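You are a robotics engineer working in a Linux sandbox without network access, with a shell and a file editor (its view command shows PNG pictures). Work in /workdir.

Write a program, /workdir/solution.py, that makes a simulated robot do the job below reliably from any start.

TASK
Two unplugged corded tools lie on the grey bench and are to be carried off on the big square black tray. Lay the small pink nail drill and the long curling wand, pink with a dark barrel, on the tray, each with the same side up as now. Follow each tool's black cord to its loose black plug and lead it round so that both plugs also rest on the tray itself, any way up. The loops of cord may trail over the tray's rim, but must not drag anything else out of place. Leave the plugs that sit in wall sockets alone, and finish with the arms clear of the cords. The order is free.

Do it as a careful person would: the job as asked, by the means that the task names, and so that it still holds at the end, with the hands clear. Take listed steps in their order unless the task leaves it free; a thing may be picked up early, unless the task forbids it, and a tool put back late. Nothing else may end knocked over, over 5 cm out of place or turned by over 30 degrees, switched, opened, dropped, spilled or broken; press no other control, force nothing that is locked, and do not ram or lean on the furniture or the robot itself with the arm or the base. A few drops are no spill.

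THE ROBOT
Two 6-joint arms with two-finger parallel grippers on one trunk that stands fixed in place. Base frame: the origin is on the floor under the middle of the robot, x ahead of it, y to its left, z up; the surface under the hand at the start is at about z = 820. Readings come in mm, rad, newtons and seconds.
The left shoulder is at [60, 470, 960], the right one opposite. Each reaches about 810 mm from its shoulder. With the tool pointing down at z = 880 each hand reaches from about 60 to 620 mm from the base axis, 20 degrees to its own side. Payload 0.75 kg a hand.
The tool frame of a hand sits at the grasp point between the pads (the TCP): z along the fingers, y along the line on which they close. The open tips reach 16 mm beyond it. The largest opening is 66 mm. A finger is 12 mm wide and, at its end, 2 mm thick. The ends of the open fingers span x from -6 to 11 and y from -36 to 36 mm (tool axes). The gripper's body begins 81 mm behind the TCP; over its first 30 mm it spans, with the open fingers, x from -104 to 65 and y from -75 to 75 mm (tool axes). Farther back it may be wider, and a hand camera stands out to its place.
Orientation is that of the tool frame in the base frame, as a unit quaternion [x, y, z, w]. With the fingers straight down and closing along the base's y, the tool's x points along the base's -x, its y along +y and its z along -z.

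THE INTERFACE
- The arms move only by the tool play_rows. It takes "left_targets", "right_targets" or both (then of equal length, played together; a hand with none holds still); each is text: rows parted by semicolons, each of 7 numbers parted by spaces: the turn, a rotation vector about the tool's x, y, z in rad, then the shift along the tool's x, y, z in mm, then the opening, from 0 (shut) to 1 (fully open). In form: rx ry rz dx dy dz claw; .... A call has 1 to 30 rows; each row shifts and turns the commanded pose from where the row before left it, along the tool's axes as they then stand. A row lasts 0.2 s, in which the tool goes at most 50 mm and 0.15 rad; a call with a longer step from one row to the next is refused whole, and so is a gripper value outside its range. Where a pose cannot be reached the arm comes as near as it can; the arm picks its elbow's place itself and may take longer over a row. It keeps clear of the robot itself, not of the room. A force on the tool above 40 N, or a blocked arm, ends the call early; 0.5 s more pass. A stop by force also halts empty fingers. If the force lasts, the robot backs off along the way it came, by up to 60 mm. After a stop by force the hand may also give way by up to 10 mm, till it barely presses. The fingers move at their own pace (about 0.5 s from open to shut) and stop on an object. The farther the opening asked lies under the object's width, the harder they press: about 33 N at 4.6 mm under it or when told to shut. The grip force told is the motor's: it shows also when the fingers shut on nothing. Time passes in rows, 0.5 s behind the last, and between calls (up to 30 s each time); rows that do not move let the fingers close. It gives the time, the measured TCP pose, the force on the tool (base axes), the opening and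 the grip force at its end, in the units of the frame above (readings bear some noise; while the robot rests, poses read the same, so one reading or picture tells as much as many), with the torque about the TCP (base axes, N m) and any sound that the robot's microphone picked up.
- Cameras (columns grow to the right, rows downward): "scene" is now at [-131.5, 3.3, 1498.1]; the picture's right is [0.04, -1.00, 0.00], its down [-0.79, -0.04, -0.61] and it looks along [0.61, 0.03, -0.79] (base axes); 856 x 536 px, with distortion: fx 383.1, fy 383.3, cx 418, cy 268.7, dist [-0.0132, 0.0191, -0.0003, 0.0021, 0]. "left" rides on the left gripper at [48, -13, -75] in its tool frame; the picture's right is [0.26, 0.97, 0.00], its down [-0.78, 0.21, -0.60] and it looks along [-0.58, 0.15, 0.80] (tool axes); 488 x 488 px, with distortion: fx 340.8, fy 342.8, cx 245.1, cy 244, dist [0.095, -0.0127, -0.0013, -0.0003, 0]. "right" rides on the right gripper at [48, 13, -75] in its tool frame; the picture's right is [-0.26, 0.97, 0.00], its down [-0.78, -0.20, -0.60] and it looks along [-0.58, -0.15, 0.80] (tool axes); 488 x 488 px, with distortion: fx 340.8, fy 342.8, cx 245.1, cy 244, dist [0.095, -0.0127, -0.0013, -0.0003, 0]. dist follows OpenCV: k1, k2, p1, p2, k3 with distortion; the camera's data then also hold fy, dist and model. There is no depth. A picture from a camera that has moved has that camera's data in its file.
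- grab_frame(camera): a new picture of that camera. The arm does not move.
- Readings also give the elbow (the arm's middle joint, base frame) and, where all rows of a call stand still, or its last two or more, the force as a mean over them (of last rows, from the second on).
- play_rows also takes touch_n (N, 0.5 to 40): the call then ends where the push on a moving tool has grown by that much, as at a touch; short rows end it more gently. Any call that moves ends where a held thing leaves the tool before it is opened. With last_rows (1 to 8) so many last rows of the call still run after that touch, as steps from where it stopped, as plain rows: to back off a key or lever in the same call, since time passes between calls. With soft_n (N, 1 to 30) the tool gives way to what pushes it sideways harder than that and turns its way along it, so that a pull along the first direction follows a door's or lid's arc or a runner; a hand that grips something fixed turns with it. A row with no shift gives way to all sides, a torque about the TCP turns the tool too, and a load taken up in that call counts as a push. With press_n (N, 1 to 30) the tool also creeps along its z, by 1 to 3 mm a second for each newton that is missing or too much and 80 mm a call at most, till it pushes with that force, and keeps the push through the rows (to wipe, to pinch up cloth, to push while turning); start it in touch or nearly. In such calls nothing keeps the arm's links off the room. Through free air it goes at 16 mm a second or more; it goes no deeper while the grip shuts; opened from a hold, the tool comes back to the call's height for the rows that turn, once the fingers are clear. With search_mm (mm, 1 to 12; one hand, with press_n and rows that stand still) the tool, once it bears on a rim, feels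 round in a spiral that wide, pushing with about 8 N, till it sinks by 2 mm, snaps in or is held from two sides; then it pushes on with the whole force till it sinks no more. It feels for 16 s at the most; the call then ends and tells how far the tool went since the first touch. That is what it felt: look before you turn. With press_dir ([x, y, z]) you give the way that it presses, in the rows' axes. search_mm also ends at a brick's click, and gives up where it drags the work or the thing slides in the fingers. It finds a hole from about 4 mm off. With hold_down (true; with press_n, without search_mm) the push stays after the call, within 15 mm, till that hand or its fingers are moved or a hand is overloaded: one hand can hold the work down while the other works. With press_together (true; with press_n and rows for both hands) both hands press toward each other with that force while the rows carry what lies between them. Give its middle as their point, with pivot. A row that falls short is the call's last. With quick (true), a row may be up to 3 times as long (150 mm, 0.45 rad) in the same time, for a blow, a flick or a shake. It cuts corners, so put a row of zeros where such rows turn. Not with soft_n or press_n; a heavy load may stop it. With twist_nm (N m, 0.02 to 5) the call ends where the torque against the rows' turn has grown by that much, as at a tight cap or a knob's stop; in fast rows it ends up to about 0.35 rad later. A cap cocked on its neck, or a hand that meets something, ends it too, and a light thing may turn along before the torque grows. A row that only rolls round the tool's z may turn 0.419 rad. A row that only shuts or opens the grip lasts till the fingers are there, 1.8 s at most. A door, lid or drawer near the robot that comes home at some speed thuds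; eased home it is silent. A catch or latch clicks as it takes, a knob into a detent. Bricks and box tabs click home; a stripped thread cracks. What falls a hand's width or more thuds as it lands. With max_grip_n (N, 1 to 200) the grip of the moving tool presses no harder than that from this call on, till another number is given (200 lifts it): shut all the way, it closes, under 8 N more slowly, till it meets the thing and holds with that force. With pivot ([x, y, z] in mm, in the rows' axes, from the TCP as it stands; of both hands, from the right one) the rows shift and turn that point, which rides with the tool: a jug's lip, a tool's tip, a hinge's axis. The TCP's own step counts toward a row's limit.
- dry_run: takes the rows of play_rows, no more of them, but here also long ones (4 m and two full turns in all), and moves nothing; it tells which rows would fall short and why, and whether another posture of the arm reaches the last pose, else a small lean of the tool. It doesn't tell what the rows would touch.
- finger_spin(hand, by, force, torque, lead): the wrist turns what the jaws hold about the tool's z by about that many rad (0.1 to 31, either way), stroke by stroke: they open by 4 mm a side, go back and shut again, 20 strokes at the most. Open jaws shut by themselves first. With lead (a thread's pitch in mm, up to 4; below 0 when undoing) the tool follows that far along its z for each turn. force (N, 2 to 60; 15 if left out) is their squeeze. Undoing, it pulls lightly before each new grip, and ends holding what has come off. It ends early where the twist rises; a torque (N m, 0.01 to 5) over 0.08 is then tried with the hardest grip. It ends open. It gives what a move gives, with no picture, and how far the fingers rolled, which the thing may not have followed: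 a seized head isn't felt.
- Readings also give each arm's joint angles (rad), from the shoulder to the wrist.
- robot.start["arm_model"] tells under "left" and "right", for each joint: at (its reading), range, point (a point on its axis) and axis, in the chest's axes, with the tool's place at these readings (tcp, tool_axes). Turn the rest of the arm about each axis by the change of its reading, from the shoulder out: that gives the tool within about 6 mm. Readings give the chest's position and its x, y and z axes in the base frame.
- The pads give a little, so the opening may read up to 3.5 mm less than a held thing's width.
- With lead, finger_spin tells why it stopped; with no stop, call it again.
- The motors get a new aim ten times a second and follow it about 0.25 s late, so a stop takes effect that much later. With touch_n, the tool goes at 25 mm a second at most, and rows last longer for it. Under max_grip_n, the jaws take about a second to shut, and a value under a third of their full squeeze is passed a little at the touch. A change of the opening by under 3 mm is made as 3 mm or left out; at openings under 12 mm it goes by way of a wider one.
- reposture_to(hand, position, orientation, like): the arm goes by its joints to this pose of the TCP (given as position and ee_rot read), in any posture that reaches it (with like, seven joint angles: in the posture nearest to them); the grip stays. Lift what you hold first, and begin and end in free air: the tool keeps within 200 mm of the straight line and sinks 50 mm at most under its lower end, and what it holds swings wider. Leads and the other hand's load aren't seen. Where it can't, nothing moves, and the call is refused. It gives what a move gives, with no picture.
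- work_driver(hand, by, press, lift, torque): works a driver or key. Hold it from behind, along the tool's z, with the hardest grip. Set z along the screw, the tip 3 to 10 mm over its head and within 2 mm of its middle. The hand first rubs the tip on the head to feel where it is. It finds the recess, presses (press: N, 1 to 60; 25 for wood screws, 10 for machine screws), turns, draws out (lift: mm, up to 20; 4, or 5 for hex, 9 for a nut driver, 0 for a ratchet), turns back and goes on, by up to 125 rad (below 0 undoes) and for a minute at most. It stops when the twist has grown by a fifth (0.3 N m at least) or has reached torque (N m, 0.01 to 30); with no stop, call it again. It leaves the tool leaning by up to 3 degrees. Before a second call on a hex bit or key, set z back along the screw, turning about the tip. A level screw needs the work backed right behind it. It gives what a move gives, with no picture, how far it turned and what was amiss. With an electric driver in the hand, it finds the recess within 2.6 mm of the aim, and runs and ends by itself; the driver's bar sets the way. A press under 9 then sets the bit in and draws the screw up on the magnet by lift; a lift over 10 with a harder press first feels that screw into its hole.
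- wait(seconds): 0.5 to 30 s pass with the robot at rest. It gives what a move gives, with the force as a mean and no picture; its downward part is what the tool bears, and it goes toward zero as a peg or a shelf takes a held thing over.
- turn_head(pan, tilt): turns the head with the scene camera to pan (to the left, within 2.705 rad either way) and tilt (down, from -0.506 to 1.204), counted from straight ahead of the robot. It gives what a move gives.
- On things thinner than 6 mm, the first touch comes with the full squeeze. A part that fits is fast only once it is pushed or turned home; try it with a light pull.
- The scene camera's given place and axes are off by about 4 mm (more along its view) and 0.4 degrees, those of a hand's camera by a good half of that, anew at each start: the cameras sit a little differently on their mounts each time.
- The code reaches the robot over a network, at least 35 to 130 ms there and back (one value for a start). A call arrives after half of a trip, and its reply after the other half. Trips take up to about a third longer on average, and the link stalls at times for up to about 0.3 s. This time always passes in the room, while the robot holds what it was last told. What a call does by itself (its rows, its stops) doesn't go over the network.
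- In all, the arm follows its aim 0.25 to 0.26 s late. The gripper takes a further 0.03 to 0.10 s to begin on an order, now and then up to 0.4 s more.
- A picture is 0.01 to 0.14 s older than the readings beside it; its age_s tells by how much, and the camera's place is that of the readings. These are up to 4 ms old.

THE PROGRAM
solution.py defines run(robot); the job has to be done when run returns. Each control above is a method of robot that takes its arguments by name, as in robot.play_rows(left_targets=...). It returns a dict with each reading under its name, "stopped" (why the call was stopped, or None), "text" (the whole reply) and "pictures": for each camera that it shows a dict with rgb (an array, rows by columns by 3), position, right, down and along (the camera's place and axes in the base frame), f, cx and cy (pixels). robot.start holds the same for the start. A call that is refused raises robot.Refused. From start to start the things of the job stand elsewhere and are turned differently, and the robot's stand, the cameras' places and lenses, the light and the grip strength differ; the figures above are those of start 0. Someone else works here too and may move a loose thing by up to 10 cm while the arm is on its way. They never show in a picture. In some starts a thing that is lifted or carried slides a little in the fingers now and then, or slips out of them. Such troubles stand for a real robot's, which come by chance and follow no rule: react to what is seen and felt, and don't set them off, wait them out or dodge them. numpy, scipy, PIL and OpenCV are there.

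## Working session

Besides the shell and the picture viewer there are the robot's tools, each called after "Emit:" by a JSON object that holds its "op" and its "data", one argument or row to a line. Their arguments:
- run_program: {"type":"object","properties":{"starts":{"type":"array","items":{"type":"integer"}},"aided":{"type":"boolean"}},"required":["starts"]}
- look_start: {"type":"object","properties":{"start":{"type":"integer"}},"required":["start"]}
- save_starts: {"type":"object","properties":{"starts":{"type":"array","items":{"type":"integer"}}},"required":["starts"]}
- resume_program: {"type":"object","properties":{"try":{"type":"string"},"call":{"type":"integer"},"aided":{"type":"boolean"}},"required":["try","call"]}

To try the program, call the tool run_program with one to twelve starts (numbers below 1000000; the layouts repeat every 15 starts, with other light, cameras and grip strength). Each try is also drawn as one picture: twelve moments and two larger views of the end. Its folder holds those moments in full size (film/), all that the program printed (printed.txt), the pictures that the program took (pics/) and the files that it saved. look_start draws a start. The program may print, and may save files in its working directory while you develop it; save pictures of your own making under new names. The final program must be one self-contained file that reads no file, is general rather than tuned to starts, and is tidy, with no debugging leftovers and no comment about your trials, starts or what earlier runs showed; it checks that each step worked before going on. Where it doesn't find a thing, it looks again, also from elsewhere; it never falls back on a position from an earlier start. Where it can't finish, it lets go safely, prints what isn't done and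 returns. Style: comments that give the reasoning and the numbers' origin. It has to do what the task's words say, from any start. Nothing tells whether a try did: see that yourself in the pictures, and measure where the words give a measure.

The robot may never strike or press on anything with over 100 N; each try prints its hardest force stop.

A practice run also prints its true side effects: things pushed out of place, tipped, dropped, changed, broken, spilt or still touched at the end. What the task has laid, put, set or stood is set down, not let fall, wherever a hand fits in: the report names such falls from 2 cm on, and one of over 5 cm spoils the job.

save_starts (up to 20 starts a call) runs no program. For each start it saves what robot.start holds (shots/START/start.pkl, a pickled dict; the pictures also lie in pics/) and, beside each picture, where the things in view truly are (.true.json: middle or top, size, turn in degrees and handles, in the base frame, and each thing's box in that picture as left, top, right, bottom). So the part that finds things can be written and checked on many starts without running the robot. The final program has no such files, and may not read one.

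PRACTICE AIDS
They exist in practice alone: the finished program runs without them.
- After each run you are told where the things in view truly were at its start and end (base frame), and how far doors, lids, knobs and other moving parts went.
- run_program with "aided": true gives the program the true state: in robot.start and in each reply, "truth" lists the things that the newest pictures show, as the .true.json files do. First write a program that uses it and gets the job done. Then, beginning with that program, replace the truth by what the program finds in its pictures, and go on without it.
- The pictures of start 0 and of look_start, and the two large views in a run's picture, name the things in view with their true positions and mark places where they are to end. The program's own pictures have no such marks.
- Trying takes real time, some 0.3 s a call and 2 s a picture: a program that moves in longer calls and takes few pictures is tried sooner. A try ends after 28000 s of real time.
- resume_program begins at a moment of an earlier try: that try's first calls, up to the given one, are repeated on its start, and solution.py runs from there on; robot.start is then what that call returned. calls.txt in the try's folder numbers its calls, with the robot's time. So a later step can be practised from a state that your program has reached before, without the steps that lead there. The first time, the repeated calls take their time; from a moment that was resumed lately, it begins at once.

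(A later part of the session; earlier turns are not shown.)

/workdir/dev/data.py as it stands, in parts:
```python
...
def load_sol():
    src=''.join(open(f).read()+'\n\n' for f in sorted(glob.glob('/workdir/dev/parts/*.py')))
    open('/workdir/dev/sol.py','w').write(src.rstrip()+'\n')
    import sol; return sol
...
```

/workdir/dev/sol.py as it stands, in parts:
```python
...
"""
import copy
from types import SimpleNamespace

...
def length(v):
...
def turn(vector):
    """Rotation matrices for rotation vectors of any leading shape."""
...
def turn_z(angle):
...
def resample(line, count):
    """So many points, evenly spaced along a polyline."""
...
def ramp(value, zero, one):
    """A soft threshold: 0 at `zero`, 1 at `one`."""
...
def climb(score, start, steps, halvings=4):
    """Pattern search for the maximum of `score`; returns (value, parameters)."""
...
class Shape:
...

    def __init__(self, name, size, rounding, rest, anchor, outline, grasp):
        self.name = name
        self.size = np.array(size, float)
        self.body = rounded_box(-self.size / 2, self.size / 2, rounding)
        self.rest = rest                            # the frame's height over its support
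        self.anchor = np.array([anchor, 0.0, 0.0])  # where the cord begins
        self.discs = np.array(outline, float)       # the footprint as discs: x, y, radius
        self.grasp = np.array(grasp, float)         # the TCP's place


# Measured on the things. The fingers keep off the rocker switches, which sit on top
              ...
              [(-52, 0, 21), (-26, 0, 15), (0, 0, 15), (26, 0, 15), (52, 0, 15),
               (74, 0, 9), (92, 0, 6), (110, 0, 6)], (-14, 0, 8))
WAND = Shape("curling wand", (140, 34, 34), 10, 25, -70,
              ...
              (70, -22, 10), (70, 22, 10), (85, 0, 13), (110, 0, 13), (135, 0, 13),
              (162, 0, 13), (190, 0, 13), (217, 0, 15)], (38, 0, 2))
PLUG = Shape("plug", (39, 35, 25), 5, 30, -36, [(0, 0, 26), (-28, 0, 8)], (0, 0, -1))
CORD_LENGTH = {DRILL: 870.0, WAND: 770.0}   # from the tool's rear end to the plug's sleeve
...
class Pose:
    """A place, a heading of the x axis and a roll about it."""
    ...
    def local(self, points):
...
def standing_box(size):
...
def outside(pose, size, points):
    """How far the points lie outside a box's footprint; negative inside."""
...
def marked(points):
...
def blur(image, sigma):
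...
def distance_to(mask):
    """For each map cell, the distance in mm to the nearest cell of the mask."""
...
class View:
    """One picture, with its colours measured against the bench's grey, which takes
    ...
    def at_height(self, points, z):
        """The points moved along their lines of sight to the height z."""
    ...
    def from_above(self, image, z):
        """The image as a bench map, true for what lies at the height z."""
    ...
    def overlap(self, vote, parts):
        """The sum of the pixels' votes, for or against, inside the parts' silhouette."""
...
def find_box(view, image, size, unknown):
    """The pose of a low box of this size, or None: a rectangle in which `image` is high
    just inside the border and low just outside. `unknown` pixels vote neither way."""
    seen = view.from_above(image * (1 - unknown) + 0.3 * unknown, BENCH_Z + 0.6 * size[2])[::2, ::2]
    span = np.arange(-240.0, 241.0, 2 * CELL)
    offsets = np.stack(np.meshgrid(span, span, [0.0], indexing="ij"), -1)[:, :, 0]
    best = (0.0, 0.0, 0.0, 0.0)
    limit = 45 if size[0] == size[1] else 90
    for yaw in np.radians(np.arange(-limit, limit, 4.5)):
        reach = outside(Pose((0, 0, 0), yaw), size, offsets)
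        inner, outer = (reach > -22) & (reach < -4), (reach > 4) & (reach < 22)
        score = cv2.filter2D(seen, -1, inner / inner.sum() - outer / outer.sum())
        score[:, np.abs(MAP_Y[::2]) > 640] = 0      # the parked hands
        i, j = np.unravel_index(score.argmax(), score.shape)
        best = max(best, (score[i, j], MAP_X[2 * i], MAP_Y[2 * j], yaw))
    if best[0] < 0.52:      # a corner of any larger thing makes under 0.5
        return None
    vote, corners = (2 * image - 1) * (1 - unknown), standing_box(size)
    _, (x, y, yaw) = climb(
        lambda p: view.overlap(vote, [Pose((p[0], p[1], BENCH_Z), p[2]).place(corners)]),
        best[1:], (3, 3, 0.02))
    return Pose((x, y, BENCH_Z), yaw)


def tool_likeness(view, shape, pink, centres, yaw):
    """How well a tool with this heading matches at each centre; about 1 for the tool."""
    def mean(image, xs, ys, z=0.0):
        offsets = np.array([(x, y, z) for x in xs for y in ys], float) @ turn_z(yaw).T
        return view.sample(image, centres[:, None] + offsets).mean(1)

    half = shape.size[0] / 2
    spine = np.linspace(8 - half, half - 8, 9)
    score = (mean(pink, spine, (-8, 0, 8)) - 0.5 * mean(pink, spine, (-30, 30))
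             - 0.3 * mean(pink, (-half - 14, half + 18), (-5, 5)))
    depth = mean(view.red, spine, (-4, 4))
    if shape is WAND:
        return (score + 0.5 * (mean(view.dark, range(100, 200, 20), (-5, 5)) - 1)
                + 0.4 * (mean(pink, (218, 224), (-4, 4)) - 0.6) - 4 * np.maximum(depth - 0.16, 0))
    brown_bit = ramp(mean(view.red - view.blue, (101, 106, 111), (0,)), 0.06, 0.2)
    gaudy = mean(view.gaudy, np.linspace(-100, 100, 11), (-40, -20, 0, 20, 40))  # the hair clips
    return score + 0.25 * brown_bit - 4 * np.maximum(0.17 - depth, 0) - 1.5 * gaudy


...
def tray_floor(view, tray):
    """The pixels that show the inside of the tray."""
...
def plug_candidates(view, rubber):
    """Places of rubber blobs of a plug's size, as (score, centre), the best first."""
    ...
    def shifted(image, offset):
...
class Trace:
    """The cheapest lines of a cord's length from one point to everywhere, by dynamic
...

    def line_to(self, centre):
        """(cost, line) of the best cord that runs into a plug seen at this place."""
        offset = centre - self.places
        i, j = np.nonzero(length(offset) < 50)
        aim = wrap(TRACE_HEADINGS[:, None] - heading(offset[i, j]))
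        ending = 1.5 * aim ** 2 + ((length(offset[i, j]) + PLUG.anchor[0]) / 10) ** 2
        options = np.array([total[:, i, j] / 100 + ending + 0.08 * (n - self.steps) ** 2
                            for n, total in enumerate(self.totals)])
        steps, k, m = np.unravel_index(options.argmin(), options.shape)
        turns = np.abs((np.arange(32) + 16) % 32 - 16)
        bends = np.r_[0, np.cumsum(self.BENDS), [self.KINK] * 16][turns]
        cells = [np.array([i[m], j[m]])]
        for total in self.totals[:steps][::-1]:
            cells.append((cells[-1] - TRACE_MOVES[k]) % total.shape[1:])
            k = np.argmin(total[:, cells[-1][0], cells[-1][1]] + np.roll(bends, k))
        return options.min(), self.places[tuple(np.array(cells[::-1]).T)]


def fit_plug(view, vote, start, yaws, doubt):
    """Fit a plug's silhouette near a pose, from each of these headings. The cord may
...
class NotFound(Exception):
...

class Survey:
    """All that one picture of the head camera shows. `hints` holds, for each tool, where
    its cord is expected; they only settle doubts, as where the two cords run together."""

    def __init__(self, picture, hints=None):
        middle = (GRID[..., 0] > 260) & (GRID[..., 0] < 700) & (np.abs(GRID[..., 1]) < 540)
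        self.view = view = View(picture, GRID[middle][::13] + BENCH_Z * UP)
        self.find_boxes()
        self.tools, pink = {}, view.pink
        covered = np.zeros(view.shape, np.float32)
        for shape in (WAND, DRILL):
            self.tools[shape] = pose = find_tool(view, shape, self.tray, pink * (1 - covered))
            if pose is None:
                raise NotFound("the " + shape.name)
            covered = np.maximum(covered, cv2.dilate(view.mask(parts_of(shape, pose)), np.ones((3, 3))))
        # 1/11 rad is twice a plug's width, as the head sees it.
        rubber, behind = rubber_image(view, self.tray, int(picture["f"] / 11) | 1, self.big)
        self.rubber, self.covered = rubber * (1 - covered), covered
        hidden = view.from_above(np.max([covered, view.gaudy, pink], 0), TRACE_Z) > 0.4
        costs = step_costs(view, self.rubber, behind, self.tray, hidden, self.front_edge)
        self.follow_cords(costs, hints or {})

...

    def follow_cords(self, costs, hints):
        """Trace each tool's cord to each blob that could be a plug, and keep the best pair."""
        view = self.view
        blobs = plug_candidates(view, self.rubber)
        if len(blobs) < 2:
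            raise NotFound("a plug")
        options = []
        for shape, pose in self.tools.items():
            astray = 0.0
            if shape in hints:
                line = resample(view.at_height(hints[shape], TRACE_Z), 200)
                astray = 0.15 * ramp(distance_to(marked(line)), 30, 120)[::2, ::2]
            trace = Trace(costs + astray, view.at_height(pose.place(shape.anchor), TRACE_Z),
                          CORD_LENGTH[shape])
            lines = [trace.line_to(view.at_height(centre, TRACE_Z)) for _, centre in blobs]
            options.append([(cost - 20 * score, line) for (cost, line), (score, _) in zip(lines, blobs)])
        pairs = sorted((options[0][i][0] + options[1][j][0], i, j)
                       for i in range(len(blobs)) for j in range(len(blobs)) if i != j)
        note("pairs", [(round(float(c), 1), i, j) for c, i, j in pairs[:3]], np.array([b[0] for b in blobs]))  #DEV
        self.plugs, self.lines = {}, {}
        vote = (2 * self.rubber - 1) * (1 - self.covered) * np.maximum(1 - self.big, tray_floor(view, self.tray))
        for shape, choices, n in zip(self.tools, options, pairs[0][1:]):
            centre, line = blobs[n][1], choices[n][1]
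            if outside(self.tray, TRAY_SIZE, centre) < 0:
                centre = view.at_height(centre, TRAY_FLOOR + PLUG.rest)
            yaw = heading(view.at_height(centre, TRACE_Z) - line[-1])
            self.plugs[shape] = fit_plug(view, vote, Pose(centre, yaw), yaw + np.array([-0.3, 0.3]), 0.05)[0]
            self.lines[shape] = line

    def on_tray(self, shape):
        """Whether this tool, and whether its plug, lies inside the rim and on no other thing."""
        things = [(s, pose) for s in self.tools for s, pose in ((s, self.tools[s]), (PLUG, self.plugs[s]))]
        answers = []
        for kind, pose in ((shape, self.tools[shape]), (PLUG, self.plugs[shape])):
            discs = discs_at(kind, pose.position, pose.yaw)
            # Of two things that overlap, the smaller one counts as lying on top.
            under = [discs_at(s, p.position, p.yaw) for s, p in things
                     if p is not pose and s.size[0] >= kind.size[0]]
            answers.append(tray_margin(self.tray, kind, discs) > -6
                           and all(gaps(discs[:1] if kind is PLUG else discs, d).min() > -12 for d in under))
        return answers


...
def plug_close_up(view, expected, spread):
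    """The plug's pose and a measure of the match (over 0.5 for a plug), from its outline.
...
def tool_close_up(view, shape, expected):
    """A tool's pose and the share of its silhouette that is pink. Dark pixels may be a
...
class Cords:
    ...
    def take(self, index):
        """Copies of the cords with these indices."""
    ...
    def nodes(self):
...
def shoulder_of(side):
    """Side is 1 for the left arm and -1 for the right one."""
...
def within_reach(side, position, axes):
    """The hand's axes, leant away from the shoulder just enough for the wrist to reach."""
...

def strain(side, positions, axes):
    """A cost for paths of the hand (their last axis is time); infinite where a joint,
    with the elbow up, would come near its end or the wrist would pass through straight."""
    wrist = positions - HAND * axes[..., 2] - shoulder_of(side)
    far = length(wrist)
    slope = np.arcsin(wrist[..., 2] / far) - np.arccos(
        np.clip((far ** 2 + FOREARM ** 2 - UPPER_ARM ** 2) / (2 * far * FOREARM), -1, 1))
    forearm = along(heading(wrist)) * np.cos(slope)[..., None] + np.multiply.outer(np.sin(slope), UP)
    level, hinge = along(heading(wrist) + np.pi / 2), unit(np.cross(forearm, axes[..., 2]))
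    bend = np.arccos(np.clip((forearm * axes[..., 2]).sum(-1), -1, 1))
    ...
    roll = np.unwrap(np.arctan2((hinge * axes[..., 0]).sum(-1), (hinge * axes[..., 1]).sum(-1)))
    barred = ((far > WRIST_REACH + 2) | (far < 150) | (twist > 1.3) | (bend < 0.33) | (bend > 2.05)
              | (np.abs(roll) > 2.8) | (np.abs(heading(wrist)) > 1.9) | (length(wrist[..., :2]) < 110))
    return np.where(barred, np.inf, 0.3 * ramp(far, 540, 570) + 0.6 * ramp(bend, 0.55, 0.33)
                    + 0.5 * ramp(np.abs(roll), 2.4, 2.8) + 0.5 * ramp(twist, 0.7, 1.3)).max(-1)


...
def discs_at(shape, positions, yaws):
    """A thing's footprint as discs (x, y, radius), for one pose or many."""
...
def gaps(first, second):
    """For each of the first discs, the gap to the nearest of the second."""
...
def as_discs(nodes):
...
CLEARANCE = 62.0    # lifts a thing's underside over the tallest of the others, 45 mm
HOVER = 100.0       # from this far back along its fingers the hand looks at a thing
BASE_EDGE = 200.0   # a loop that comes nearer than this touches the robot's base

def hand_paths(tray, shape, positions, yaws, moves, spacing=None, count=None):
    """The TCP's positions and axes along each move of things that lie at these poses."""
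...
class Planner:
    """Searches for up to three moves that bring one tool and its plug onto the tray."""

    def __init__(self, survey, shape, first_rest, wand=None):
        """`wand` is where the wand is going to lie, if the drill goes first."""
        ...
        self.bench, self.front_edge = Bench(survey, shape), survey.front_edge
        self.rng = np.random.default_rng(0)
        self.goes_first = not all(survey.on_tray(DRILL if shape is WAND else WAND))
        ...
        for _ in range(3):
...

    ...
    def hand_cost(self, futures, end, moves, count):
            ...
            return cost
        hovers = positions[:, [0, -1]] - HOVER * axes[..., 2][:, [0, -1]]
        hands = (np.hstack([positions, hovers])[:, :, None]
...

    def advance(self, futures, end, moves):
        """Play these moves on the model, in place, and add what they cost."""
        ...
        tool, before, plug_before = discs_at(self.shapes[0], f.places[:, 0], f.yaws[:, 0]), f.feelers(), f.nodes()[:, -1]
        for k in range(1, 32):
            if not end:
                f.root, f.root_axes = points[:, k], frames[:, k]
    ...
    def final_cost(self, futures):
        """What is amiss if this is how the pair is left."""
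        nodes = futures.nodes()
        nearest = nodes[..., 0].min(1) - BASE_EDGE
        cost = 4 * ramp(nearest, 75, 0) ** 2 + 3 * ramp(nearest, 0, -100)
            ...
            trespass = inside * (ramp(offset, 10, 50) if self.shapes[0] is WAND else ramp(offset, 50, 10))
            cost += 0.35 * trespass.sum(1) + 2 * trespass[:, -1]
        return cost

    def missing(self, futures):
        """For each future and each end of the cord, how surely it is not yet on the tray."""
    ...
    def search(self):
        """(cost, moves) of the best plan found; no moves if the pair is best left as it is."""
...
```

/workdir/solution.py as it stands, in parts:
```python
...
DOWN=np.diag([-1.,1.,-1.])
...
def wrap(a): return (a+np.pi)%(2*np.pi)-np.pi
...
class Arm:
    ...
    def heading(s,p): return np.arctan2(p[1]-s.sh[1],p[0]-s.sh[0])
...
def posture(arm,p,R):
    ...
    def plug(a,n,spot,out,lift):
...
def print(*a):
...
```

```bash
cd /workdir/dev && python - <<'E'
import pickle,re
s=pickle.load(open('../shots/0/start.pkl','rb'))
m=s['arm_model']['left']
print(m.keys() if isinstance(m,dict) else m)
for j in m['joints']: print(j)
print([k for k in s])
def sub(f,a,b):
    t=open('parts/'+f).read(); assert t.count(a)==1,(f,a,t.count(a)); open('parts/'+f,'w').write(t.replace(a,b))
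open('ed.py','w').write('''import glob
def sub(f,a,b):
    f=glob.glob('/workdir/dev/parts/%s*.py'%f)[0]
    t=open(f).read(); assert t.count(a)==1,(f,a,t.count(a)); open(f,'w').write(t.replace(a,b))
def cut(f,a,z,b):
    f=glob.glob('/workdir/dev/parts/%s*.py'%f)[0]
    t=open(f).read(); assert t.count(a)==1,(f,a,t.count(a)); i=t.index(a); j=t.index(z,i) if z else len(t); open(f,'w').write(t[:i]+b+t[j:])
''')
E
python - <<'E'
import sys;sys.path.insert(0,'/workdir/dev')
from ed import *
# reach: posture shared by planner and arm
sub('65','''def strain(side, positions, axes):
    """A cost for paths of the hand (their last axis is time); infinite where a joint,
    with the elbow up, would come near its end or the wrist would pass through straight."""
''','''def posture(side, positions, axes):
    """The wrist's place from the shoulder and its three joints' angles, with the elbow up,
    along paths of the hand."""
''')
sub('65','''    barred = (''','''    return wrist, twist, bend, np.abs(roll)


def strain(side, positions, axes):
    """A cost for paths of the hand; infinite where a joint would come near its end or
    the wrist would pass through straight."""
    wrist, twist, bend, roll = posture(side, positions, axes)
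    far = length(wrist)
    barred = (''')
sub('65','(np.abs(roll) > 2.8)','(roll > 2.8)');sub('65','ramp(np.abs(roll), 2.4','ramp(roll, 2.4')
# box fit shared with the tray check
cut('30','    vote, corners = (2 * image - 1)','def tool_likeness','''    return fit_box(view, (2 * image - 1) * (1 - unknown), size, Pose((best[1], best[2], BENCH_Z), best[3]), 3)


def fit_box(view, vote, size, start, step):
    """Fit a low box's silhouette. Where the votes leave it open, it stays at `start`."""
    corners = standing_box(size)

    def pose_of(p):
        return Pose(start.position + (p[0], p[1], 0), start.yaw + p[2] / TRAY_HALF)

    return pose_of(climb(lambda p: view.overlap(vote, [pose_of(p).place(corners)]) - 5 * length(p),
                         np.zeros(3), [step] * 3)[1])


''')
# planner tweaks
sub('75','HOVER = 100.0       # from this far back along its fingers the hand looks at a thing\n','HOVER = np.array([25.0, 0.0, -100.0])   # from here, in its own axes, the hand has a thing in full view\n')
sub('75','hovers = positions[:, [0, -1]] - HOVER * axes[..., 2][:, [0, -1]]','hovers = positions[:, [0, -1]] + axes[:, [0, -1]] @ HOVER')
sub('75','first_rest, wand=None):','first_rest, rng, wand=None):');sub('75','self.rng = np.random.default_rng(0)','self.rng = rng')
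sub('75','''        for k in range(1, 32):
''','''        # A cord that crosses its tool may run under it, and would then lever it over.
        f.cost += 4 * end * ramp(gaps(as_discs(before[:, 4:]), tool).min(1), 0, -8)
        for k in range(1, 32):
''')
sub('75','''        nodes = futures.nodes()
        nearest''','''        nodes = np.hstack([futures.places[:, :1], futures.nodes()])
        nearest''')
sub('75','nearest = nodes[..., 0].min(1) - BASE_EDGE','nearest = nodes[:, 1:, 0].min(1) - BASE_EDGE')
sub('75','2 * trespass[:, -1]','2 * trespass[:, [0, -1]].sum(1)')
# survey hints
sub('40','''    def line_to(self, centre):
        """(cost, line) of the best cord that runs into a plug seen at this place."""''','''    def line_to(self, centre, yaw=None):
        """(cost, line) of the best cord that runs into a plug seen at this place, and
        with this heading if that is known."""''')
sub('40','''        options = np.array([total''','''        if yaw is not None:
            ending += 20 * wrap(heading(offset[i, j]) - yaw) ** 2
        options = np.array([total''')
cut('50','class Survey:','        middle = (GRID','''class Survey:
    """All that one picture of the head camera shows.

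    What the robot has done and seen since the last one helps to settle doubts, as where
    the two cords run together: `expected` holds, for each tool, points of its cord up to
    the plug's middle; `sighted` the pose of its plug, if a hand camera has seen that;
    `missed` places where a hand camera has found no plug.
    """

    def __init__(self, picture, expected=(), sighted=(), missed=()):
''')
sub('50','self.follow_cords(costs, hints or {})','self.follow_cords(costs, expected, sighted, missed)')
cut('50','    def follow_cords','    def on_tray','''    def follow_cords(self, costs, expected, sighted, missed):
        """Trace each tool's cord to each blob that could be a plug, and keep the best pair."""
        view = self.view
        blobs = [(score - 0.3 * any(length(centre - place) < 25 for place in missed), centre)
                 for score, centre in plug_candidates(view, self.rubber)]
        options = []
        for shape, pose in self.tools.items():
            astray, ends = 0.0, [(score, centre, None) for score, centre in blobs]
            if shape in expected:
                line = resample(view.at_height(expected[shape], TRACE_Z), 200)
                astray = 0.15 * ramp(distance_to(marked(line)), 30, 120)[::2, ::2]
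                ends = [(score - 0.3 * ramp(length(centre - expected[shape][-1]), 20, 140), centre, None)
                        for score, centre in blobs]
            if shape in sighted:
                ends = [(1.0, sighted[shape].position, sighted[shape].yaw)]
            trace = Trace(costs + astray, view.at_height(pose.place(shape.anchor), TRACE_Z),
                          CORD_LENGTH[shape])
            options.append([])
            for score, centre, yaw in ends:
                cost, line = trace.line_to(view.at_height(centre, TRACE_Z), yaw)
                options[-1].append((cost - 20 * score, centre, line))
        pairs = [(a, b) for a in options[0] for b in options[1] if length(a[1] - b[1]) > 30]
        if not pairs:
            raise NotFound("a plug")
        note("pairs", [(round(float(a[0] + b[0]), 1), a[1][:2].round().tolist(), b[1][:2].round().tolist()) for a, b in sorted(pairs, key=lambda p: p[0][0] + p[1][0])[:3]])  #DEV
        self.plugs, self.lines = {}, {}
        vote = (2 * self.rubber - 1) * (1 - self.covered) * np.maximum(1 - self.big, tray_floor(view, self.tray))
        for shape, (_, centre, line) in zip(self.tools, min(pairs, key=lambda pair: pair[0][0] + pair[1][0])):
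            if outside(self.tray, TRAY_SIZE, centre) < 0:
                centre = view.at_height(centre, TRAY_FLOOR + PLUG.rest)
            yaw = heading(view.at_height(centre, TRACE_Z) - line[-1])
            self.plugs[shape] = (sighted[shape] if shape in sighted else
                                 fit_plug(view, vote, Pose(centre, yaw), yaw + np.array([-0.3, 0.3]), 0.05)[0])
            self.lines[shape] = line

    def bare_bench(self):
        """Points of the bench's top with nothing on or near them."""
        view = self.view
        plain = (np.abs(blur(view.light, 1) - 1) < 0.2) & (np.maximum(view.pink, view.gaudy) < 0.3)
        bare = (distance_to(view.from_above(plain, BENCH_Z) < 0.5) > 16) & (GRID[..., 0] < 760)
        return GRID[::3, ::3][bare[::3, ::3]] + BENCH_Z * UP

''')
E
cat > parts/80_arm.py <<'E'
# ---------------------------------------------------------------- moving the arms

FULL_OPENING = 66.0
ROW_TURN = 0.14         # a row may turn by 0.15 rad at most
PARK = np.array([260.0, 0.0, 160.0])    # from the shoulder: there the arm hides none of the things


class Stopped(Exception):
    pass


class Arm:
    """Rows are steps from the commanded pose, so that is kept here beside the measured one."""

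    def __init__(self, robot, side):
        self.robot, self.side, self.name = robot, side, "left" if side > 0 else "right"
        self.read(robot.start)
        self.aim, self.aim_axes, self.opening = self.position, self.axes, FULL_OPENING

    def read(self, reply):
        self.position = np.array(reply[self.name + "_position"], float)
        self.axes = Rotation.from_quat(reply[self.name + "_ee_rot"]).as_matrix()
        self.width = reply[self.name + "_grip_width"]
        self.reply = reply  #DEV

    def play(self, rows):
        for first in range(0, len(rows), 30):
            text = ";".join(" ".join("%.5f" % value for value in (*row, self.opening / FULL_OPENING))
                            for row in rows[first:first + 30])
            reply = self.robot.play_rows(**{self.name + "_targets": text})
            self.read(reply)
            note("   ", self.name, reply["time_s"], self.aim.round(), (self.position - self.aim).round(1), "F", reply[self.name + "_force"], "w", self.width, "q", np.array(reply[self.name + "_joint angles"]), reply["stopped"] or "")  #DEV
            # The soft joints give by up to 30 mm and 0.06 rad; more means that the arm fell short.
            short = (length(self.position - self.aim) > 45
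                     or Rotation.from_matrix(self.axes.T @ self.aim_axes).magnitude() > 0.2)
            if reply["stopped"] or short:
                self.aim, self.aim_axes = self.position, self.axes
                raise Stopped(reply["stopped"] or "the arm fell short")

    def follow(self, positions, axes, step):
        """Go through these poses, by at most `step` mm a row."""
        rows = []
        for position, frame in zip(positions, axes):
            spin, shift = Rotation.from_matrix(self.aim_axes.T @ frame).as_rotvec(), position - self.aim
            count = int(max(length(spin) / ROW_TURN, length(shift) / step) - 1e-3) + 1
            rows += [(*spin / count, *shift @ self.aim_axes @ turn(spin * k / count) / count)
                     for k in range(count)]
            self.aim, self.aim_axes = position, frame
        self.play(rows)

    def arrive(self, position, axes, step):
        """Go on downward to a pose. The arm trails its aim by the same few mm as long as
        it keeps its direction, so the aim is set off by that much."""
        self.follow([position + self.aim - self.position], [axes], step)

    def swing(self, position, axes):
        """Go straight through free air, turning the way round that the wrist's roll allows."""
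        change, ways = axes @ self.aim_axes.T, []
        short = np.arctan2(change[1, 0] - change[0, 1], change[0, 0] + change[1, 1])
        for spin in (short, short - np.copysign(2 * np.pi, short)):
            tilt = Rotation.from_matrix(turn_z(-spin) @ change).as_rotvec()
            count = int(max((abs(spin) + length(tilt)) / ROW_TURN, length(position - self.aim) / 40)) + 2
            shares = np.linspace(0, 1, count)
            positions = self.aim + np.outer(shares, position - self.aim)
            frames = turn_z(shares * spin) @ turn(np.outer(shares, tilt)) @ self.aim_axes
            ways.append((positions[1:], within_reach(self.side, positions, frames)[1:]))
        self.follow(*min(ways, key=lambda way: posture(self.side, *way)[3].max()), 40)

    def set_opening(self, opening):
        self.opening = min(opening, FULL_OPENING)
        self.play([(0.0,) * 6] * 2)

    def park(self):
        """Draw the empty fingers out along themselves, rise and go to the parking place."""
        place = shoulder_of(self.side) + PARK
        for _ in range(3):
            try:
                if self.aim[2] < BENCH_Z + 110:
                    back = self.aim - np.outer((45, 90), self.aim_axes[:, 2]) + np.outer((0, 45), UP)
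                    self.follow(back, [self.aim_axes, within_reach(self.side, back[1], self.aim_axes)], 25)
                self.opening = FULL_OPENING
                self.swing(place, DOWN)
                return
            except Stopped:
                continue
        # Elbow up, facing ahead, with the wrist bent down and unturned.
        self.read(self.robot.reposture_to(hand=self.name, position=place.tolist(), orientation=[0, 1, 0, 0],
                                          like=[0, -0.3, 0, 1.7, 0, 1.7, 0]))
        self.aim, self.aim_axes = self.position, self.axes
E
cat > parts/90_job.py <<'E'
# ---------------------------------------------------------------- the job

HEAD_POSES = ((0.0, 0.88), (0.2, 0.98), (-0.2, 0.98), (0.0, 0.75))  # the first shows the whole bench
MOST_ROUNDS = 18    # four moves do the job if nothing goes wrong
NEAR = np.array([0.0, 0.0, -45.0])      # the fingertips are still just above the thing


class Job:
    def __init__(self, robot):
        self.robot = robot
        self.arms = {side: Arm(robot, side) for side in (1, -1)}
        self.rng = np.random.default_rng(0)
        self.survey = None
        self.greys = {}         # the bench's colour in each hand camera
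        self.first_rest = {}    # the shapes in which the cords first lay
        self.expected, self.sighted, self.missed = {}, {}, []       # hints for the next survey
        self.wand_goal = None   # kept free while the drill goes first
        self.touch_ups = {WAND: 2, DRILL: 2}    # moves that may yet be spent on a loop alone

    def picture(self, camera):
        return shot(self.robot, camera)  #DEV
        return self.robot.grab_frame(camera=camera)["pictures"][camera]

    def look(self):
        """Park the arms and survey the bench, from other head poses too if a thing is missing."""
        self.park()
        self.survey = None
        for pan, tilt in HEAD_POSES:
            self.robot.turn_head(pan=pan, tilt=tilt)
            try:
                self.survey = Survey(self.picture("scene"), self.expected, self.sighted, self.missed)
                break
            except NotFound:
                if (pan, tilt) == HEAD_POSES[-1]:
                    raise
        survey = self.survey
        keep_survey(self)  #DEV
        self.sighted = {}
        self.expected = {shape: np.vstack([line, survey.plugs[shape].position])
                         for shape, line in survey.lines.items()}
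        for arm in self.arms.values():
            if arm not in self.greys:
                self.greys[arm] = View(self.picture(arm.name), survey.bare_bench()).grey

    def park(self):
        for arm in self.arms.values():
            if length(arm.aim - shoulder_of(arm.side) - PARK) > 30:
                arm.park()

    def plan_for(self, shape):
        """(planner, moves) for this tool and its plug; no moves if nothing is left to do."""
        survey = self.survey
        if all(survey.on_tray(shape)):
            if survey.lines[shape][:, 0].min() > BASE_EDGE or not self.touch_ups[shape]:
                return None, []
            self.touch_ups[shape] -= 1
        planner = Planner(survey, shape, self.first_rest, self.rng, self.wand_goal)
        cost, moves = planner.search()  #DEV
        note("PLAN", shape.name, cost, *["\n      %s" % m for m in moves])  #DEV
        return planner, moves  #DEV
        return planner, planner.search()[1]

    def plan(self):
        """The wand goes first, as it fits only along a diagonal, unless it would come to
        lie on the drill's cord."""
        if self.wand_goal is not None:
            planner, moves = self.plan_for(DRILL)
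            if len(moves):
                return planner, moves
            self.wand_goal = None
        planner, moves = self.plan_for(WAND)
        if not len(moves):
            return self.plan_for(DRILL)
        goals = [Pose((m[GOAL_X], m[GOAL_Y], TRAY_FLOOR), m[GOAL_YAW]) for m in moves if not m[END]]
        if goals and DRILL not in self.first_rest:
            if gaps(discs_at(WAND, goals[-1].position, goals[-1].yaw), planner.bench.other_cord).min() < 15:
                self.wand_goal = goals[-1]
                return self.plan_for(DRILL)
        return planner, moves

    def grasp(self, arm, tool, shape, seen, move):
        """Take hold of a thing, with two looks on the way down. Returns its pose as this
        arm's readings have it, or None if the plan has to be made anew."""
        def hand_for(pose):
            positions, axes = hand_paths(self.survey.tray, shape, pose.position[None], np.array([pose.yaw]),
                                         move[None], count=2)
            return positions[0, 0], axes[0, 0]

        def close_up(expected, spread):
            view = View(self.picture(arm.name), self.survey.bare_bench(), self.greys[arm])
            pose, match = plug_close_up(view, expected, spread) if shape is PLUG else tool_close_up(view, shape, expected)
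            keep_close(shape, expected, pose, match, self.greys[arm])  #DEV
            # The silhouette's size is a poor measure of height, so it counts only in part.
            height = seen.position[2] + np.clip(0.4 * (pose.position[2] - seen.position[2]), -4, 6)
            return Pose(view.at_height(pose.position, height), pose.yaw) if match > 0.48 else None

        def differs(pose, other, distance):
            return length(pose.position - other.position) > distance or abs(wrap(pose.yaw - other.yaw)) > 0.33

        position, axes = hand_for(seen)
        hover = position + axes @ HOVER
        arm.swing(hover + 30 * UP, axes)
        arm.follow([hover], [within_reach(arm.side, hover, axes)], 30)
        pose = close_up(seen, 16)
        if pose is None:
            if not any(length(seen.position - place) < 25 for place in self.missed):
                self.missed.append(seen.position)
                return None
            pose = seen     # the head has now seen it there twice; the grip will tell
        elif differs(pose, seen, 32):
            if shape is PLUG:
                self.sighted[tool] = pose
            return None
        position, axes = hand_for(pose)
        arm.arrive(position + axes @ NEAR, axes, 20)
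        closer = close_up(pose, 5)
        if closer is not None and not differs(closer, pose, 14):
            pose = closer
        arm.arrive(*hand_for(pose), 15)
        arm.set_opening(0.0)
        if not shape.widths[0] < arm.width < shape.widths[1]:
            arm.set_opening(FULL_OPENING)
            return None
        return pose

    def set_down(self, arm, position, axes):
        """Lower the thing till it bears on what is under it, and let go."""
        arm.arrive(position - 3 * UP, axes, 10)
        arm.set_opening(arm.width + 16)     # no wider, for the neighbours' sake

    def follow_tray(self, position, axes):
        """A pose of the hand, moved along with the tray if that has been shifted."""
        old = self.survey.tray
        view = View(self.picture("scene"), self.survey.bare_bench(), self.survey.view.grey)
        new = fit_box(view, 2 * np.maximum(view.dark, view.pink) - 1, TRAY_SIZE, old, 16)
        note("tray shift", new.position - old.position, new.yaw - old.yaw)  #DEV
        if length(new.position - old.position) < 12 or outside(old, TRAY_SIZE, position) > 0:
            return position, axes
        return new.place(old.local(position)), new.axes @ old.axes.T @ axes

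    def carry(self, arm, positions, axes):
        """Take the held thing along a path and set it down; if the way is blocked, back."""
        way = positions[:, 2] > positions[-1, 2] + 30
        try:
            arm.follow(positions[way], axes[way], 25)
            goal, goal_axes = self.follow_tray(positions[-1], axes[-1])
            arm.follow([goal + (arm.aim[2] - goal[2]) * UP, goal + 22 * UP], [goal_axes] * 2, 20)
        except Stopped as stop:
            note("STOP", stop)  #DEV
            arm.set_opening(0.0)
            if arm.width < 15:      # it has slipped out
                return
            goal, goal_axes = positions[0], axes[0]
            reached = length(positions - arm.position).argmin()
            arm.follow(positions[reached:0:-1], axes[reached:0:-1], 25)
        self.set_down(arm, goal, goal_axes)

    def perform(self, planner, move):
        end, arm = int(move[END]), self.arms[move[SIDE]]
        tool, shape = planner.shapes[0], planner.shapes[end]
        seen = (self.survey.tools, self.survey.plugs)[end][tool]
        keep_plan(planner, move)  #DEV
        pose = self.grasp(arm, tool, shape, seen, move)
        if pose is None:
            note("NO GRASP")  #DEV
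            return
        self.expected[tool] = planner.advance(planner.now.take([0]), end, move[None]).nodes()[0]
        # The hand's and the head's views differ mostly by the arm's own error, which it
        # has at the goal as well.
        move = move.copy()
        move[[GOAL_X, GOAL_Y]] += np.clip(0.6 * (pose.position - seen.position)[:2], -9, 9)
        move[GOAL_YAW] += wrap(pose.yaw - seen.yaw)
        positions, axes = hand_paths(self.survey.tray, shape, pose.position[None], np.array([pose.yaw]),
                                     move[None], spacing=15)
        self.carry(arm, positions[0], axes[0])

    def let_go(self, arm):
        """After a stop: if the hand still holds something, lower it till it touches, then open."""
        if arm.opening > 0:
            return
        if arm.width > 15 and arm.aim[2] > BENCH_Z + 40:
            with contextlib.suppress(Stopped):
                arm.follow([np.r_[arm.aim[:2], BENCH_Z + 30]], [arm.aim_axes], 8)
        with contextlib.suppress(Stopped):
            arm.set_opening(arm.width + 16)

    def work(self):
        """Go on till a survey shows nothing left to do. Returns what is not done."""
        self.look()
        for _ in range(MOST_ROUNDS):
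            planner, moves = self.plan()
            if len(moves):
                try:
                    self.perform(planner, moves[0])
                except Stopped:
                    note("STOPPED")  #DEV
                    self.let_go(self.arms[moves[0][SIDE]])
                self.look()
            elif all(self.survey.on_tray(WAND) + self.survey.on_tray(DRILL)):
                break
        undone = []
        for shape, line in self.survey.lines.items():
            checks = zip(self.survey.on_tray(shape) + [line[:, 0].min() > BASE_EDGE - 10],
                         (" is not on the tray", "'s plug is not on the tray", "'s cord may touch the robot"))
            undone += ["the " + shape.name + fault for good, fault in checks if not good]
        return undone


def run(robot):
    global SAVE; SAVE = True  #DEV
    job = Job(robot)
    try:
        undone = job.work()
    except NotFound as missing:
        undone = ["cannot find %s, so the job is left as it stands" % missing]
    except robot.Refused as refusal:
        undone = ["the robot refused a move (%s), so the job is left as it stands" % refusal]
        for arm in job.arms.values():
            with contextlib.suppress(robot.Refused):
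                arm.aim, arm.aim_axes = arm.position, arm.axes
                job.let_go(arm)
                arm.park()
    print("Not done: " + "; ".join(undone) if undone else "Both tools and both plugs lie on the tray.")
E
cat > parts/99_dev.py <<'E'
#DEV-BEGIN
import pickle
LOG = []
SHOTS = []
def note(*a):
    np.set_printoptions(precision=2, suppress=True, linewidth=200)
    LOG.append(' '.join('%.2f' % x if isinstance(x, (float, np.floating)) else str(x) for x in a))
    if SAVE: open('log.txt', 'a').write(LOG[-1] + '\n')
SAVE = False
def dump(): pickle.dump(SHOTS, open('shots.pkl', 'wb'))
def flat(p): return np.r_[p.position, p.yaw, p.roll]
def shot(robot, cam):
    r = robot.grab_frame(camera=cam)
    SHOTS.append(dict(tag='', cam=cam, pic=r['pictures'][cam], truth=r.get('truth')))
    dump()
    return r['pictures'][cam]
def keep_survey(job):
    s = job.survey
    SHOTS[-1].update(tag='survey', expected={k.name: v for k, v in job.expected.items()}, sighted={k.name: flat(v) for k, v in job.sighted.items()}, missed=list(job.missed),
        tools={k.name: flat(v) for k, v in s.tools.items()}, plugs={k.name: flat(v) for k, v in s.plugs.items()}, lines={k.name: v for k, v in s.lines.items()}, tray=flat(s.tray))
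    note('SURVEY', len(SHOTS) - 1, *[(k.name[:4], s.on_tray(k)[0] * 1, s.on_tray(k)[1] * 1, int(s.lines[k][:, 0].min())) for k in s.tools]); dump()
def keep_close(shape, expected, pose, match, grey):
    SHOTS[-1].update(tag='close', shape=shape.name, expected=flat(expected), pose=flat(pose), match=match, grey=grey)
    note('close', len(SHOTS) - 1, shape.name, (pose.position - expected.position).round(1), wrap(pose.yaw - expected.yaw), pose.roll, 'match', match); dump()
def keep_plan(planner, move):
    e = int(move[END]); f = planner.now.take([0])
    p = hand_paths(planner.tray, planner.shapes[e], f.places[:, e], f.yaws[:, e], move[None], count=20)[0][0]
    planner.advance(f, e, move[None])
    [s for s in SHOTS if s['tag'] == 'survey'][-1].update(move=move, tool=planner.shapes[0].name, path=p, future=np.vstack([f.root, f.nodes()[0]]), wand=None if planner.wand is None else flat(planner.wand)); dump()
#DEV-END
E
python - <<'E'
import sys;sys.path.insert(0,'/workdir/dev')
from ed import *
sub('00','import copy\n','import contextlib\nimport copy\n')
sub('10','outline, grasp):','outline, grasp, widths):')
sub('10',"# the TCP's place\n","# the TCP's place\n        self.widths = widths                        # what a sound grip on it may read\n")
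sub('10','(-14, 0, 8))','(-14, 0, 8), (22, 38))');sub('10','(38, 0, 2))','(38, 0, 2), (28, 44))');sub('10','(0, 0, -1))','(0, 0, -1), (20, 54))')
E
cat > build.py <<'E'
import glob,re,sys
src=''.join(open(f).read().rstrip()+'\n\n\n' for f in sorted(glob.glob('/workdir/dev/parts/*.py')))
if 'final' in sys.argv:
    src=re.sub(r'#DEV-BEGIN.*?#DEV-END\n','',src,flags=re.S)
    src=''.join(l for l in src.splitlines(True) if '#DEV' not in l)
for f in sys.argv[1:]:
    if f.endswith('.py'): src+=open(f).read()
src=src.rstrip()+'\n';compile(src,'solution.py','exec');open('/workdir/solution.py','w').write(src);print(len(src.splitlines()),'lines')
E
python build.py
```

```text
dict_keys(['at', 'range', 'point', 'axis', 'slides', 'tcp', 'tool_axes'])
1631 linesTraceback (most recent call last):
  File "<stdin>", line 5, in <module>
KeyError: 'joints'
Traceback (most recent call last):
  File "<stdin>", line 2, in <module>
ModuleNotFoundError: No module named 'ed'
Traceback (most recent call last):
  File "<stdin>", line 2, in <module>
ModuleNotFoundError: No module named 'ed'
```

```bash
cd /workdir/dev && cat > ed.py <<'E'
import glob
def _f(f): return glob.glob('/workdir/dev/parts/%s*.py'%f)[0]
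def sub(f,a,b):
    f=_f(f);t=open(f).read(); assert t.count(a)==1,(f,a,t.count(a)); open(f,'w').write(t.replace(a,b))
def cut(f,a,z,b):
    f=_f(f);t=open(f).read(); assert t.count(a)==1,(f,a,t.count(a)); i=t.index(a); j=t.index(z,i) if z else len(t); open(f,'w').write(t[:i]+b+t[j:])
E
python - <<'E'
from ed import *
import pickle
print(pickle.load(open('../shots/0/start.pkl','rb'))['arm_model']['left']['range'])
sub('65','''def strain(side, positions, axes):
    """A cost for paths of the hand (their last axis is time); infinite where a joint,
    with the elbow up, would come near its end or the wrist would pass through straight."""
''','''def posture(side, positions, axes):
    """The wrist's place from the shoulder and its three joints' angles, with the elbow up,
    along paths of the hand."""
''')
sub('65','''    barred = (''','''    return wrist, twist, bend, np.abs(roll)


def strain(side, positions, axes):
    """A cost for paths of the hand; infinite where a joint would come near its end or
    the wrist would pass through straight."""
    wrist, twist, bend, roll = posture(side, positions, axes)
    far = length(wrist)
    barred = (''')
sub('65','(np.abs(roll) > 2.8)','(roll > 2.8)');sub('65','ramp(np.abs(roll), 2.4','ramp(roll, 2.4')
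cut('30','    vote, corners = (2 * image - 1)','def tool_likeness','''    return fit_box(view, (2 * image - 1) * (1 - unknown), size, Pose((best[1], best[2], BENCH_Z), best[3]), 3)


def fit_box(view, vote, size, start, step):
    """Fit a low box's silhouette. Where the votes leave it open, it stays at `start`."""
    corners = standing_box(size)

    def pose_of(p):
        return Pose(start.position + (p[0], p[1], 0), start.yaw + p[2] / TRAY_HALF)

    return pose_of(climb(lambda p: view.overlap(vote, [pose_of(p).place(corners)]) - 5 * length(p),
                         np.zeros(3), [step] * 3)[1])


''')
sub('75','HOVER = 100.0       # from this far back along its fingers the hand looks at a thing\n','HOVER = np.array([25.0, 0.0, -100.0])   # from here, in its own axes, the hand has a thing in full view\n')
sub('75','hovers = positions[:, [0, -1]] - HOVER * axes[..., 2][:, [0, -1]]','hovers = positions[:, [0, -1]] + axes[:, [0, -1]] @ HOVER')
sub('75','first_rest, wand=None):','first_rest, rng, wand=None):');sub('75','self.rng = np.random.default_rng(0)','self.rng = rng')
sub('75','''        for k in range(1, 32):
''','''        # A cord that crosses its tool may run under it, and would then lever it over.
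        f.cost += 4 * end * ramp(gaps(as_discs(before[:, 4:]), tool).min(1), 0, -8)
        for k in range(1, 32):
''')
sub('75','''        nodes = futures.nodes()
        nearest''','''        nodes = np.hstack([futures.places[:, :1], futures.nodes()])
        nearest''')
sub('75','nearest = nodes[..., 0].min(1) - BASE_EDGE','nearest = nodes[:, 1:, 0].min(1) - BASE_EDGE')
sub('75','2 * trespass[:, -1]','2 * trespass[:, [0, -1]].sum(1)')
sub('40','''    def line_to(self, centre):
        """(cost, line) of the best cord that runs into a plug seen at this place."""''','''    def line_to(self, centre, yaw):
        """(cost, line) of the best cord that runs into a plug seen at this place, and
        with this heading if that is known."""''')
sub('40','''        options = np.array([total''','''        if yaw is not None:
            ending += 20 * wrap(heading(offset[i, j]) - yaw) ** 2
        options = np.array([total''')
cut('50','class Survey:','        middle = (GRID','''class Survey:
    """All that one picture of the head camera shows.

    What the robot has done and seen since the last one helps to settle doubts, as where
    the two cords run together: `expected` holds, for each tool, points of its cord up to
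    the plug's middle; `sighted` the pose of its plug, if a hand camera has seen that;
    `missed` places where a hand camera has found nothing.
    """

    def __init__(self, picture, expected=(), sighted=(), missed=()):
''')
sub('50','self.follow_cords(costs, hints or {})','self.follow_cords(costs, expected, sighted, missed)')
cut('50','    def follow_cords','    def on_tray','''    def follow_cords(self, costs, expected, sighted, missed):
        """Trace each tool's cord to each blob that could be a plug, and keep the best pair."""
        view = self.view
        blobs = [(score - 0.3 * any(length(centre - place) < 25 for place in missed), centre)
                 for score, centre in plug_candidates(view, self.rubber)]
        options = []
        for shape, pose in self.tools.items():
            astray, ends = 0.0, [(score, centre, None) for score, centre in blobs]
            if shape in expected:
                line = resample(view.at_height(expected[shape], TRACE_Z), 200)
                astray = 0.15 * ramp(distance_to(marked(line)), 30, 120)[::2, ::2]
                ends = [(score - 0.3 * ramp(length(centre - expected[shape][-1]), 20, 140), centre, None)
                        for score, centre in blobs]
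            if shape in sighted:
                ends = [(1.0, sighted[shape].position, sighted[shape].yaw)]
            trace = Trace(costs + astray, view.at_height(pose.place(shape.anchor), TRACE_Z),
                          CORD_LENGTH[shape])
            options.append([])
            for score, centre, yaw in ends:
                cost, line = trace.line_to(view.at_height(centre, TRACE_Z), yaw)
                options[-1].append((cost - 20 * score, centre, line))
        pairs = [(a, b) for a in options[0] for b in options[1] if length(a[1] - b[1]) > 30]
        if not pairs:
            raise NotFound("a plug")
        note("pairs", [(round(float(a[0] + b[0]), 1), a[1][:2].round().tolist(), b[1][:2].round().tolist()) for a, b in sorted(pairs, key=lambda p: p[0][0] + p[1][0])[:3]])  #DEV
        self.plugs, self.lines = {}, {}
        vote = (2 * self.rubber - 1) * (1 - self.covered) * np.maximum(1 - self.big, tray_floor(view, self.tray))
        for shape, (_, centre, line) in zip(self.tools, min(pairs, key=lambda pair: pair[0][0] + pair[1][0])):
            if outside(self.tray, TRAY_SIZE, centre) < 0:
                centre = view.at_height(centre, TRAY_FLOOR + PLUG.rest)
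            yaw = heading(view.at_height(centre, TRACE_Z) - line[-1])
            self.plugs[shape] = (sighted[shape] if shape in sighted else
                                 fit_plug(view, vote, Pose(centre, yaw), yaw + np.array([-0.3, 0.3]), 0.05)[0])
            self.lines[shape] = line

    def bare_bench(self):
        """Points of the bench's top with nothing on or near them."""
        view = self.view
        plain = (np.abs(blur(view.light, 1) - 1) < 0.2) & (np.maximum(view.pink, view.gaudy) < 0.3)
        bare = (distance_to(view.from_above(plain, BENCH_Z) < 0.5) > 16) & (GRID[..., 0] < 760)
        return GRID[::3, ::3][bare[::3, ::3]] + BENCH_Z * UP

''')
sub('00','import copy\n','import contextlib\nimport copy\n')
sub('10','outline, grasp):','outline, grasp, widths):')
sub('10',"# the TCP's place\n","# the TCP's place\n        self.widths = widths                        # what a sound grip on it may read\n")
sub('10','(-14, 0, 8))','(-14, 0, 8), (22, 38))');sub('10','(38, 0, 2))','(38, 0, 2), (28, 44))');sub('10','(0, 0, -1))','(0, 0, -1), (20, 54))')
E
python build.py
```

```text
[[-3.05433, 3.05433], [-1.81514, 1.22173], [0.0, 0.0], [0.03491, 3.10669], [-3.05433, 3.05433], [-1.8326, 2.19911], [-3.05433, 3.05433]]
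1671 lines
```

Emit:
{"op": "run_program", "data": {
  "starts": [9],
  "aided": true
}}

```text
start 9: the program ran to its end; ended at 321 s after 109 calls; force stops 0; side effects: none; picture: runs/006_start9/film.png
truly, at the start (base frame, mm): nail drill middle [290.0, 179.0, 834.0], turned 150.0 degrees; serving tray middle [420.0, -50.0, 827.0], turned 0.0 degrees; curling wand middle [416.0, -298.0, 841.0], turned -103.0 degrees; curling wand plug middle [269.0, -442.0, 841.0], turned -141.0 degrees; nail drill plug middle [457.0, 213.0, 841.0], turned -146.0 degrees; nail drill switch middle [294.0, 178.0, 851.0], turned to -12.0 degrees (shut -12.0, open 12.0); nail drill bit middle [206.0, 228.0, 834.0], turned to 0.0 degrees (shut 0.0, open 360.0); nail drill cord middle [242.0, 217.0, 800.0]; curling wand switch middle [484.0, -314.0, 865.0], turned to -12.0 degrees (shut -12.0, open 12.0); colour mixer paddle middle [662.0, 105.0, 1083.0], turned to 0.0 degrees (shut 0.0, open 360.0); colour mixer switch middle [604.0, 43.0, 841.0], turned to -12.0 degrees (shut -12.0, open 12.0); curling wand cord middle [451.0, -465.0, 834.0]; colour scale tare button middle [504.0, -530.0, 839.0], slid to -0.0 (shut 0.0, open 2.0); sectioning clip lever middle [480.0, 445.0, 832.0], turned to -0.0 degrees (shut 0.0, open 30.0); colour scale middle [590.0, -475.0, 829.0], turned -90.0 degrees; colour mixer middle [720.0, 105.0, 921.0], turned -90.0 degrees
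truly, at the end (base frame, mm): nail drill middle [472.0, 4.0, 842.0], turned 153.0 degrees; serving tray middle [417.0, -46.0, 827.0], turned 1.0 degrees; curling wand middle [423.0, -47.0, 845.0], turned -138.0 degrees; curling wand plug middle [321.0, -140.0, 840.0], turned 168.0 degrees; nail drill plug middle [521.0, 72.0, 844.0], turned -171.0 degrees; sectioning clip lever middle [480.0, 445.0, 832.0], turned to -0.0 degrees (shut 0.0, open 30.0); sectioning clip middle [480.0, 445.0, 821.0], turned -93.0 degrees; sectioning clip lever middle [480.0, 555.0, 832.0], turned to -0.0 degrees (shut 0.0, open 30.0); colour scale tare button middle [504.0, -530.0, 839.0], slid to -0.0 (shut 0.0, open 2.0); sectioning clip lever middle [508.0, 445.0, 832.0], turned to -0.0 degrees (shut 0.0, open 30.0); sectioning clip middle [480.0, 555.0, 821.0], turned -92.0 degrees; sectioning clip middle [508.0, 445.0, 821.0], turned -91.0 degrees; sectioning clip lever middle [508.0, 555.0, 832.0], turned to -0.0 degrees (shut 0.0, open 30.0); sectioning clip middle [508.0, 555.0, 821.0], turned -85.0 degrees; curling wand cord middle [415.0, -259.0, 839.0]; colour scale middle [590.0, -475.0, 829.0], turned -90.0 degrees
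truly, parts that move: nail drill switch turns from -12 (shut) to 12 (open) degrees: -12 at the start, -12 to -12 on the way, -12 at the end; nail drill bit turns from 0 (shut) to 360 (open) degrees: 0 at the start, 0 to 0 on the way, 0 at the end; curling wand switch turns from -12 (shut) to 12 (open) degrees: -12 at the start, -12 to -12 on the way, -12 at the end; colour mixer paddle turns from 0 (shut) to 360 (open) degrees: 0 at the start, 0 to 0 on the way, 0 at the end; colour mixer switch turns from -12 (shut) to 12 (open) degrees: -12 at the start, -12 to -12 on the way, -12 at the end; colour scale tare button slides from 0 (shut) to 2 (open) mm: -0 at the start, -0 to -0 on the way, -0 at the end; sectioning clip lever turns from 0 (shut) to 30 (open) degrees: -0 at the start, -0 to -0 on the way, -0 at the end; sectioning clip lever turns from 0 (shut) to 30 (open) degrees: -0 at the start, -0 to -0 on the way, -0 at the end
Both tools and both plugs lie on the tray.
```

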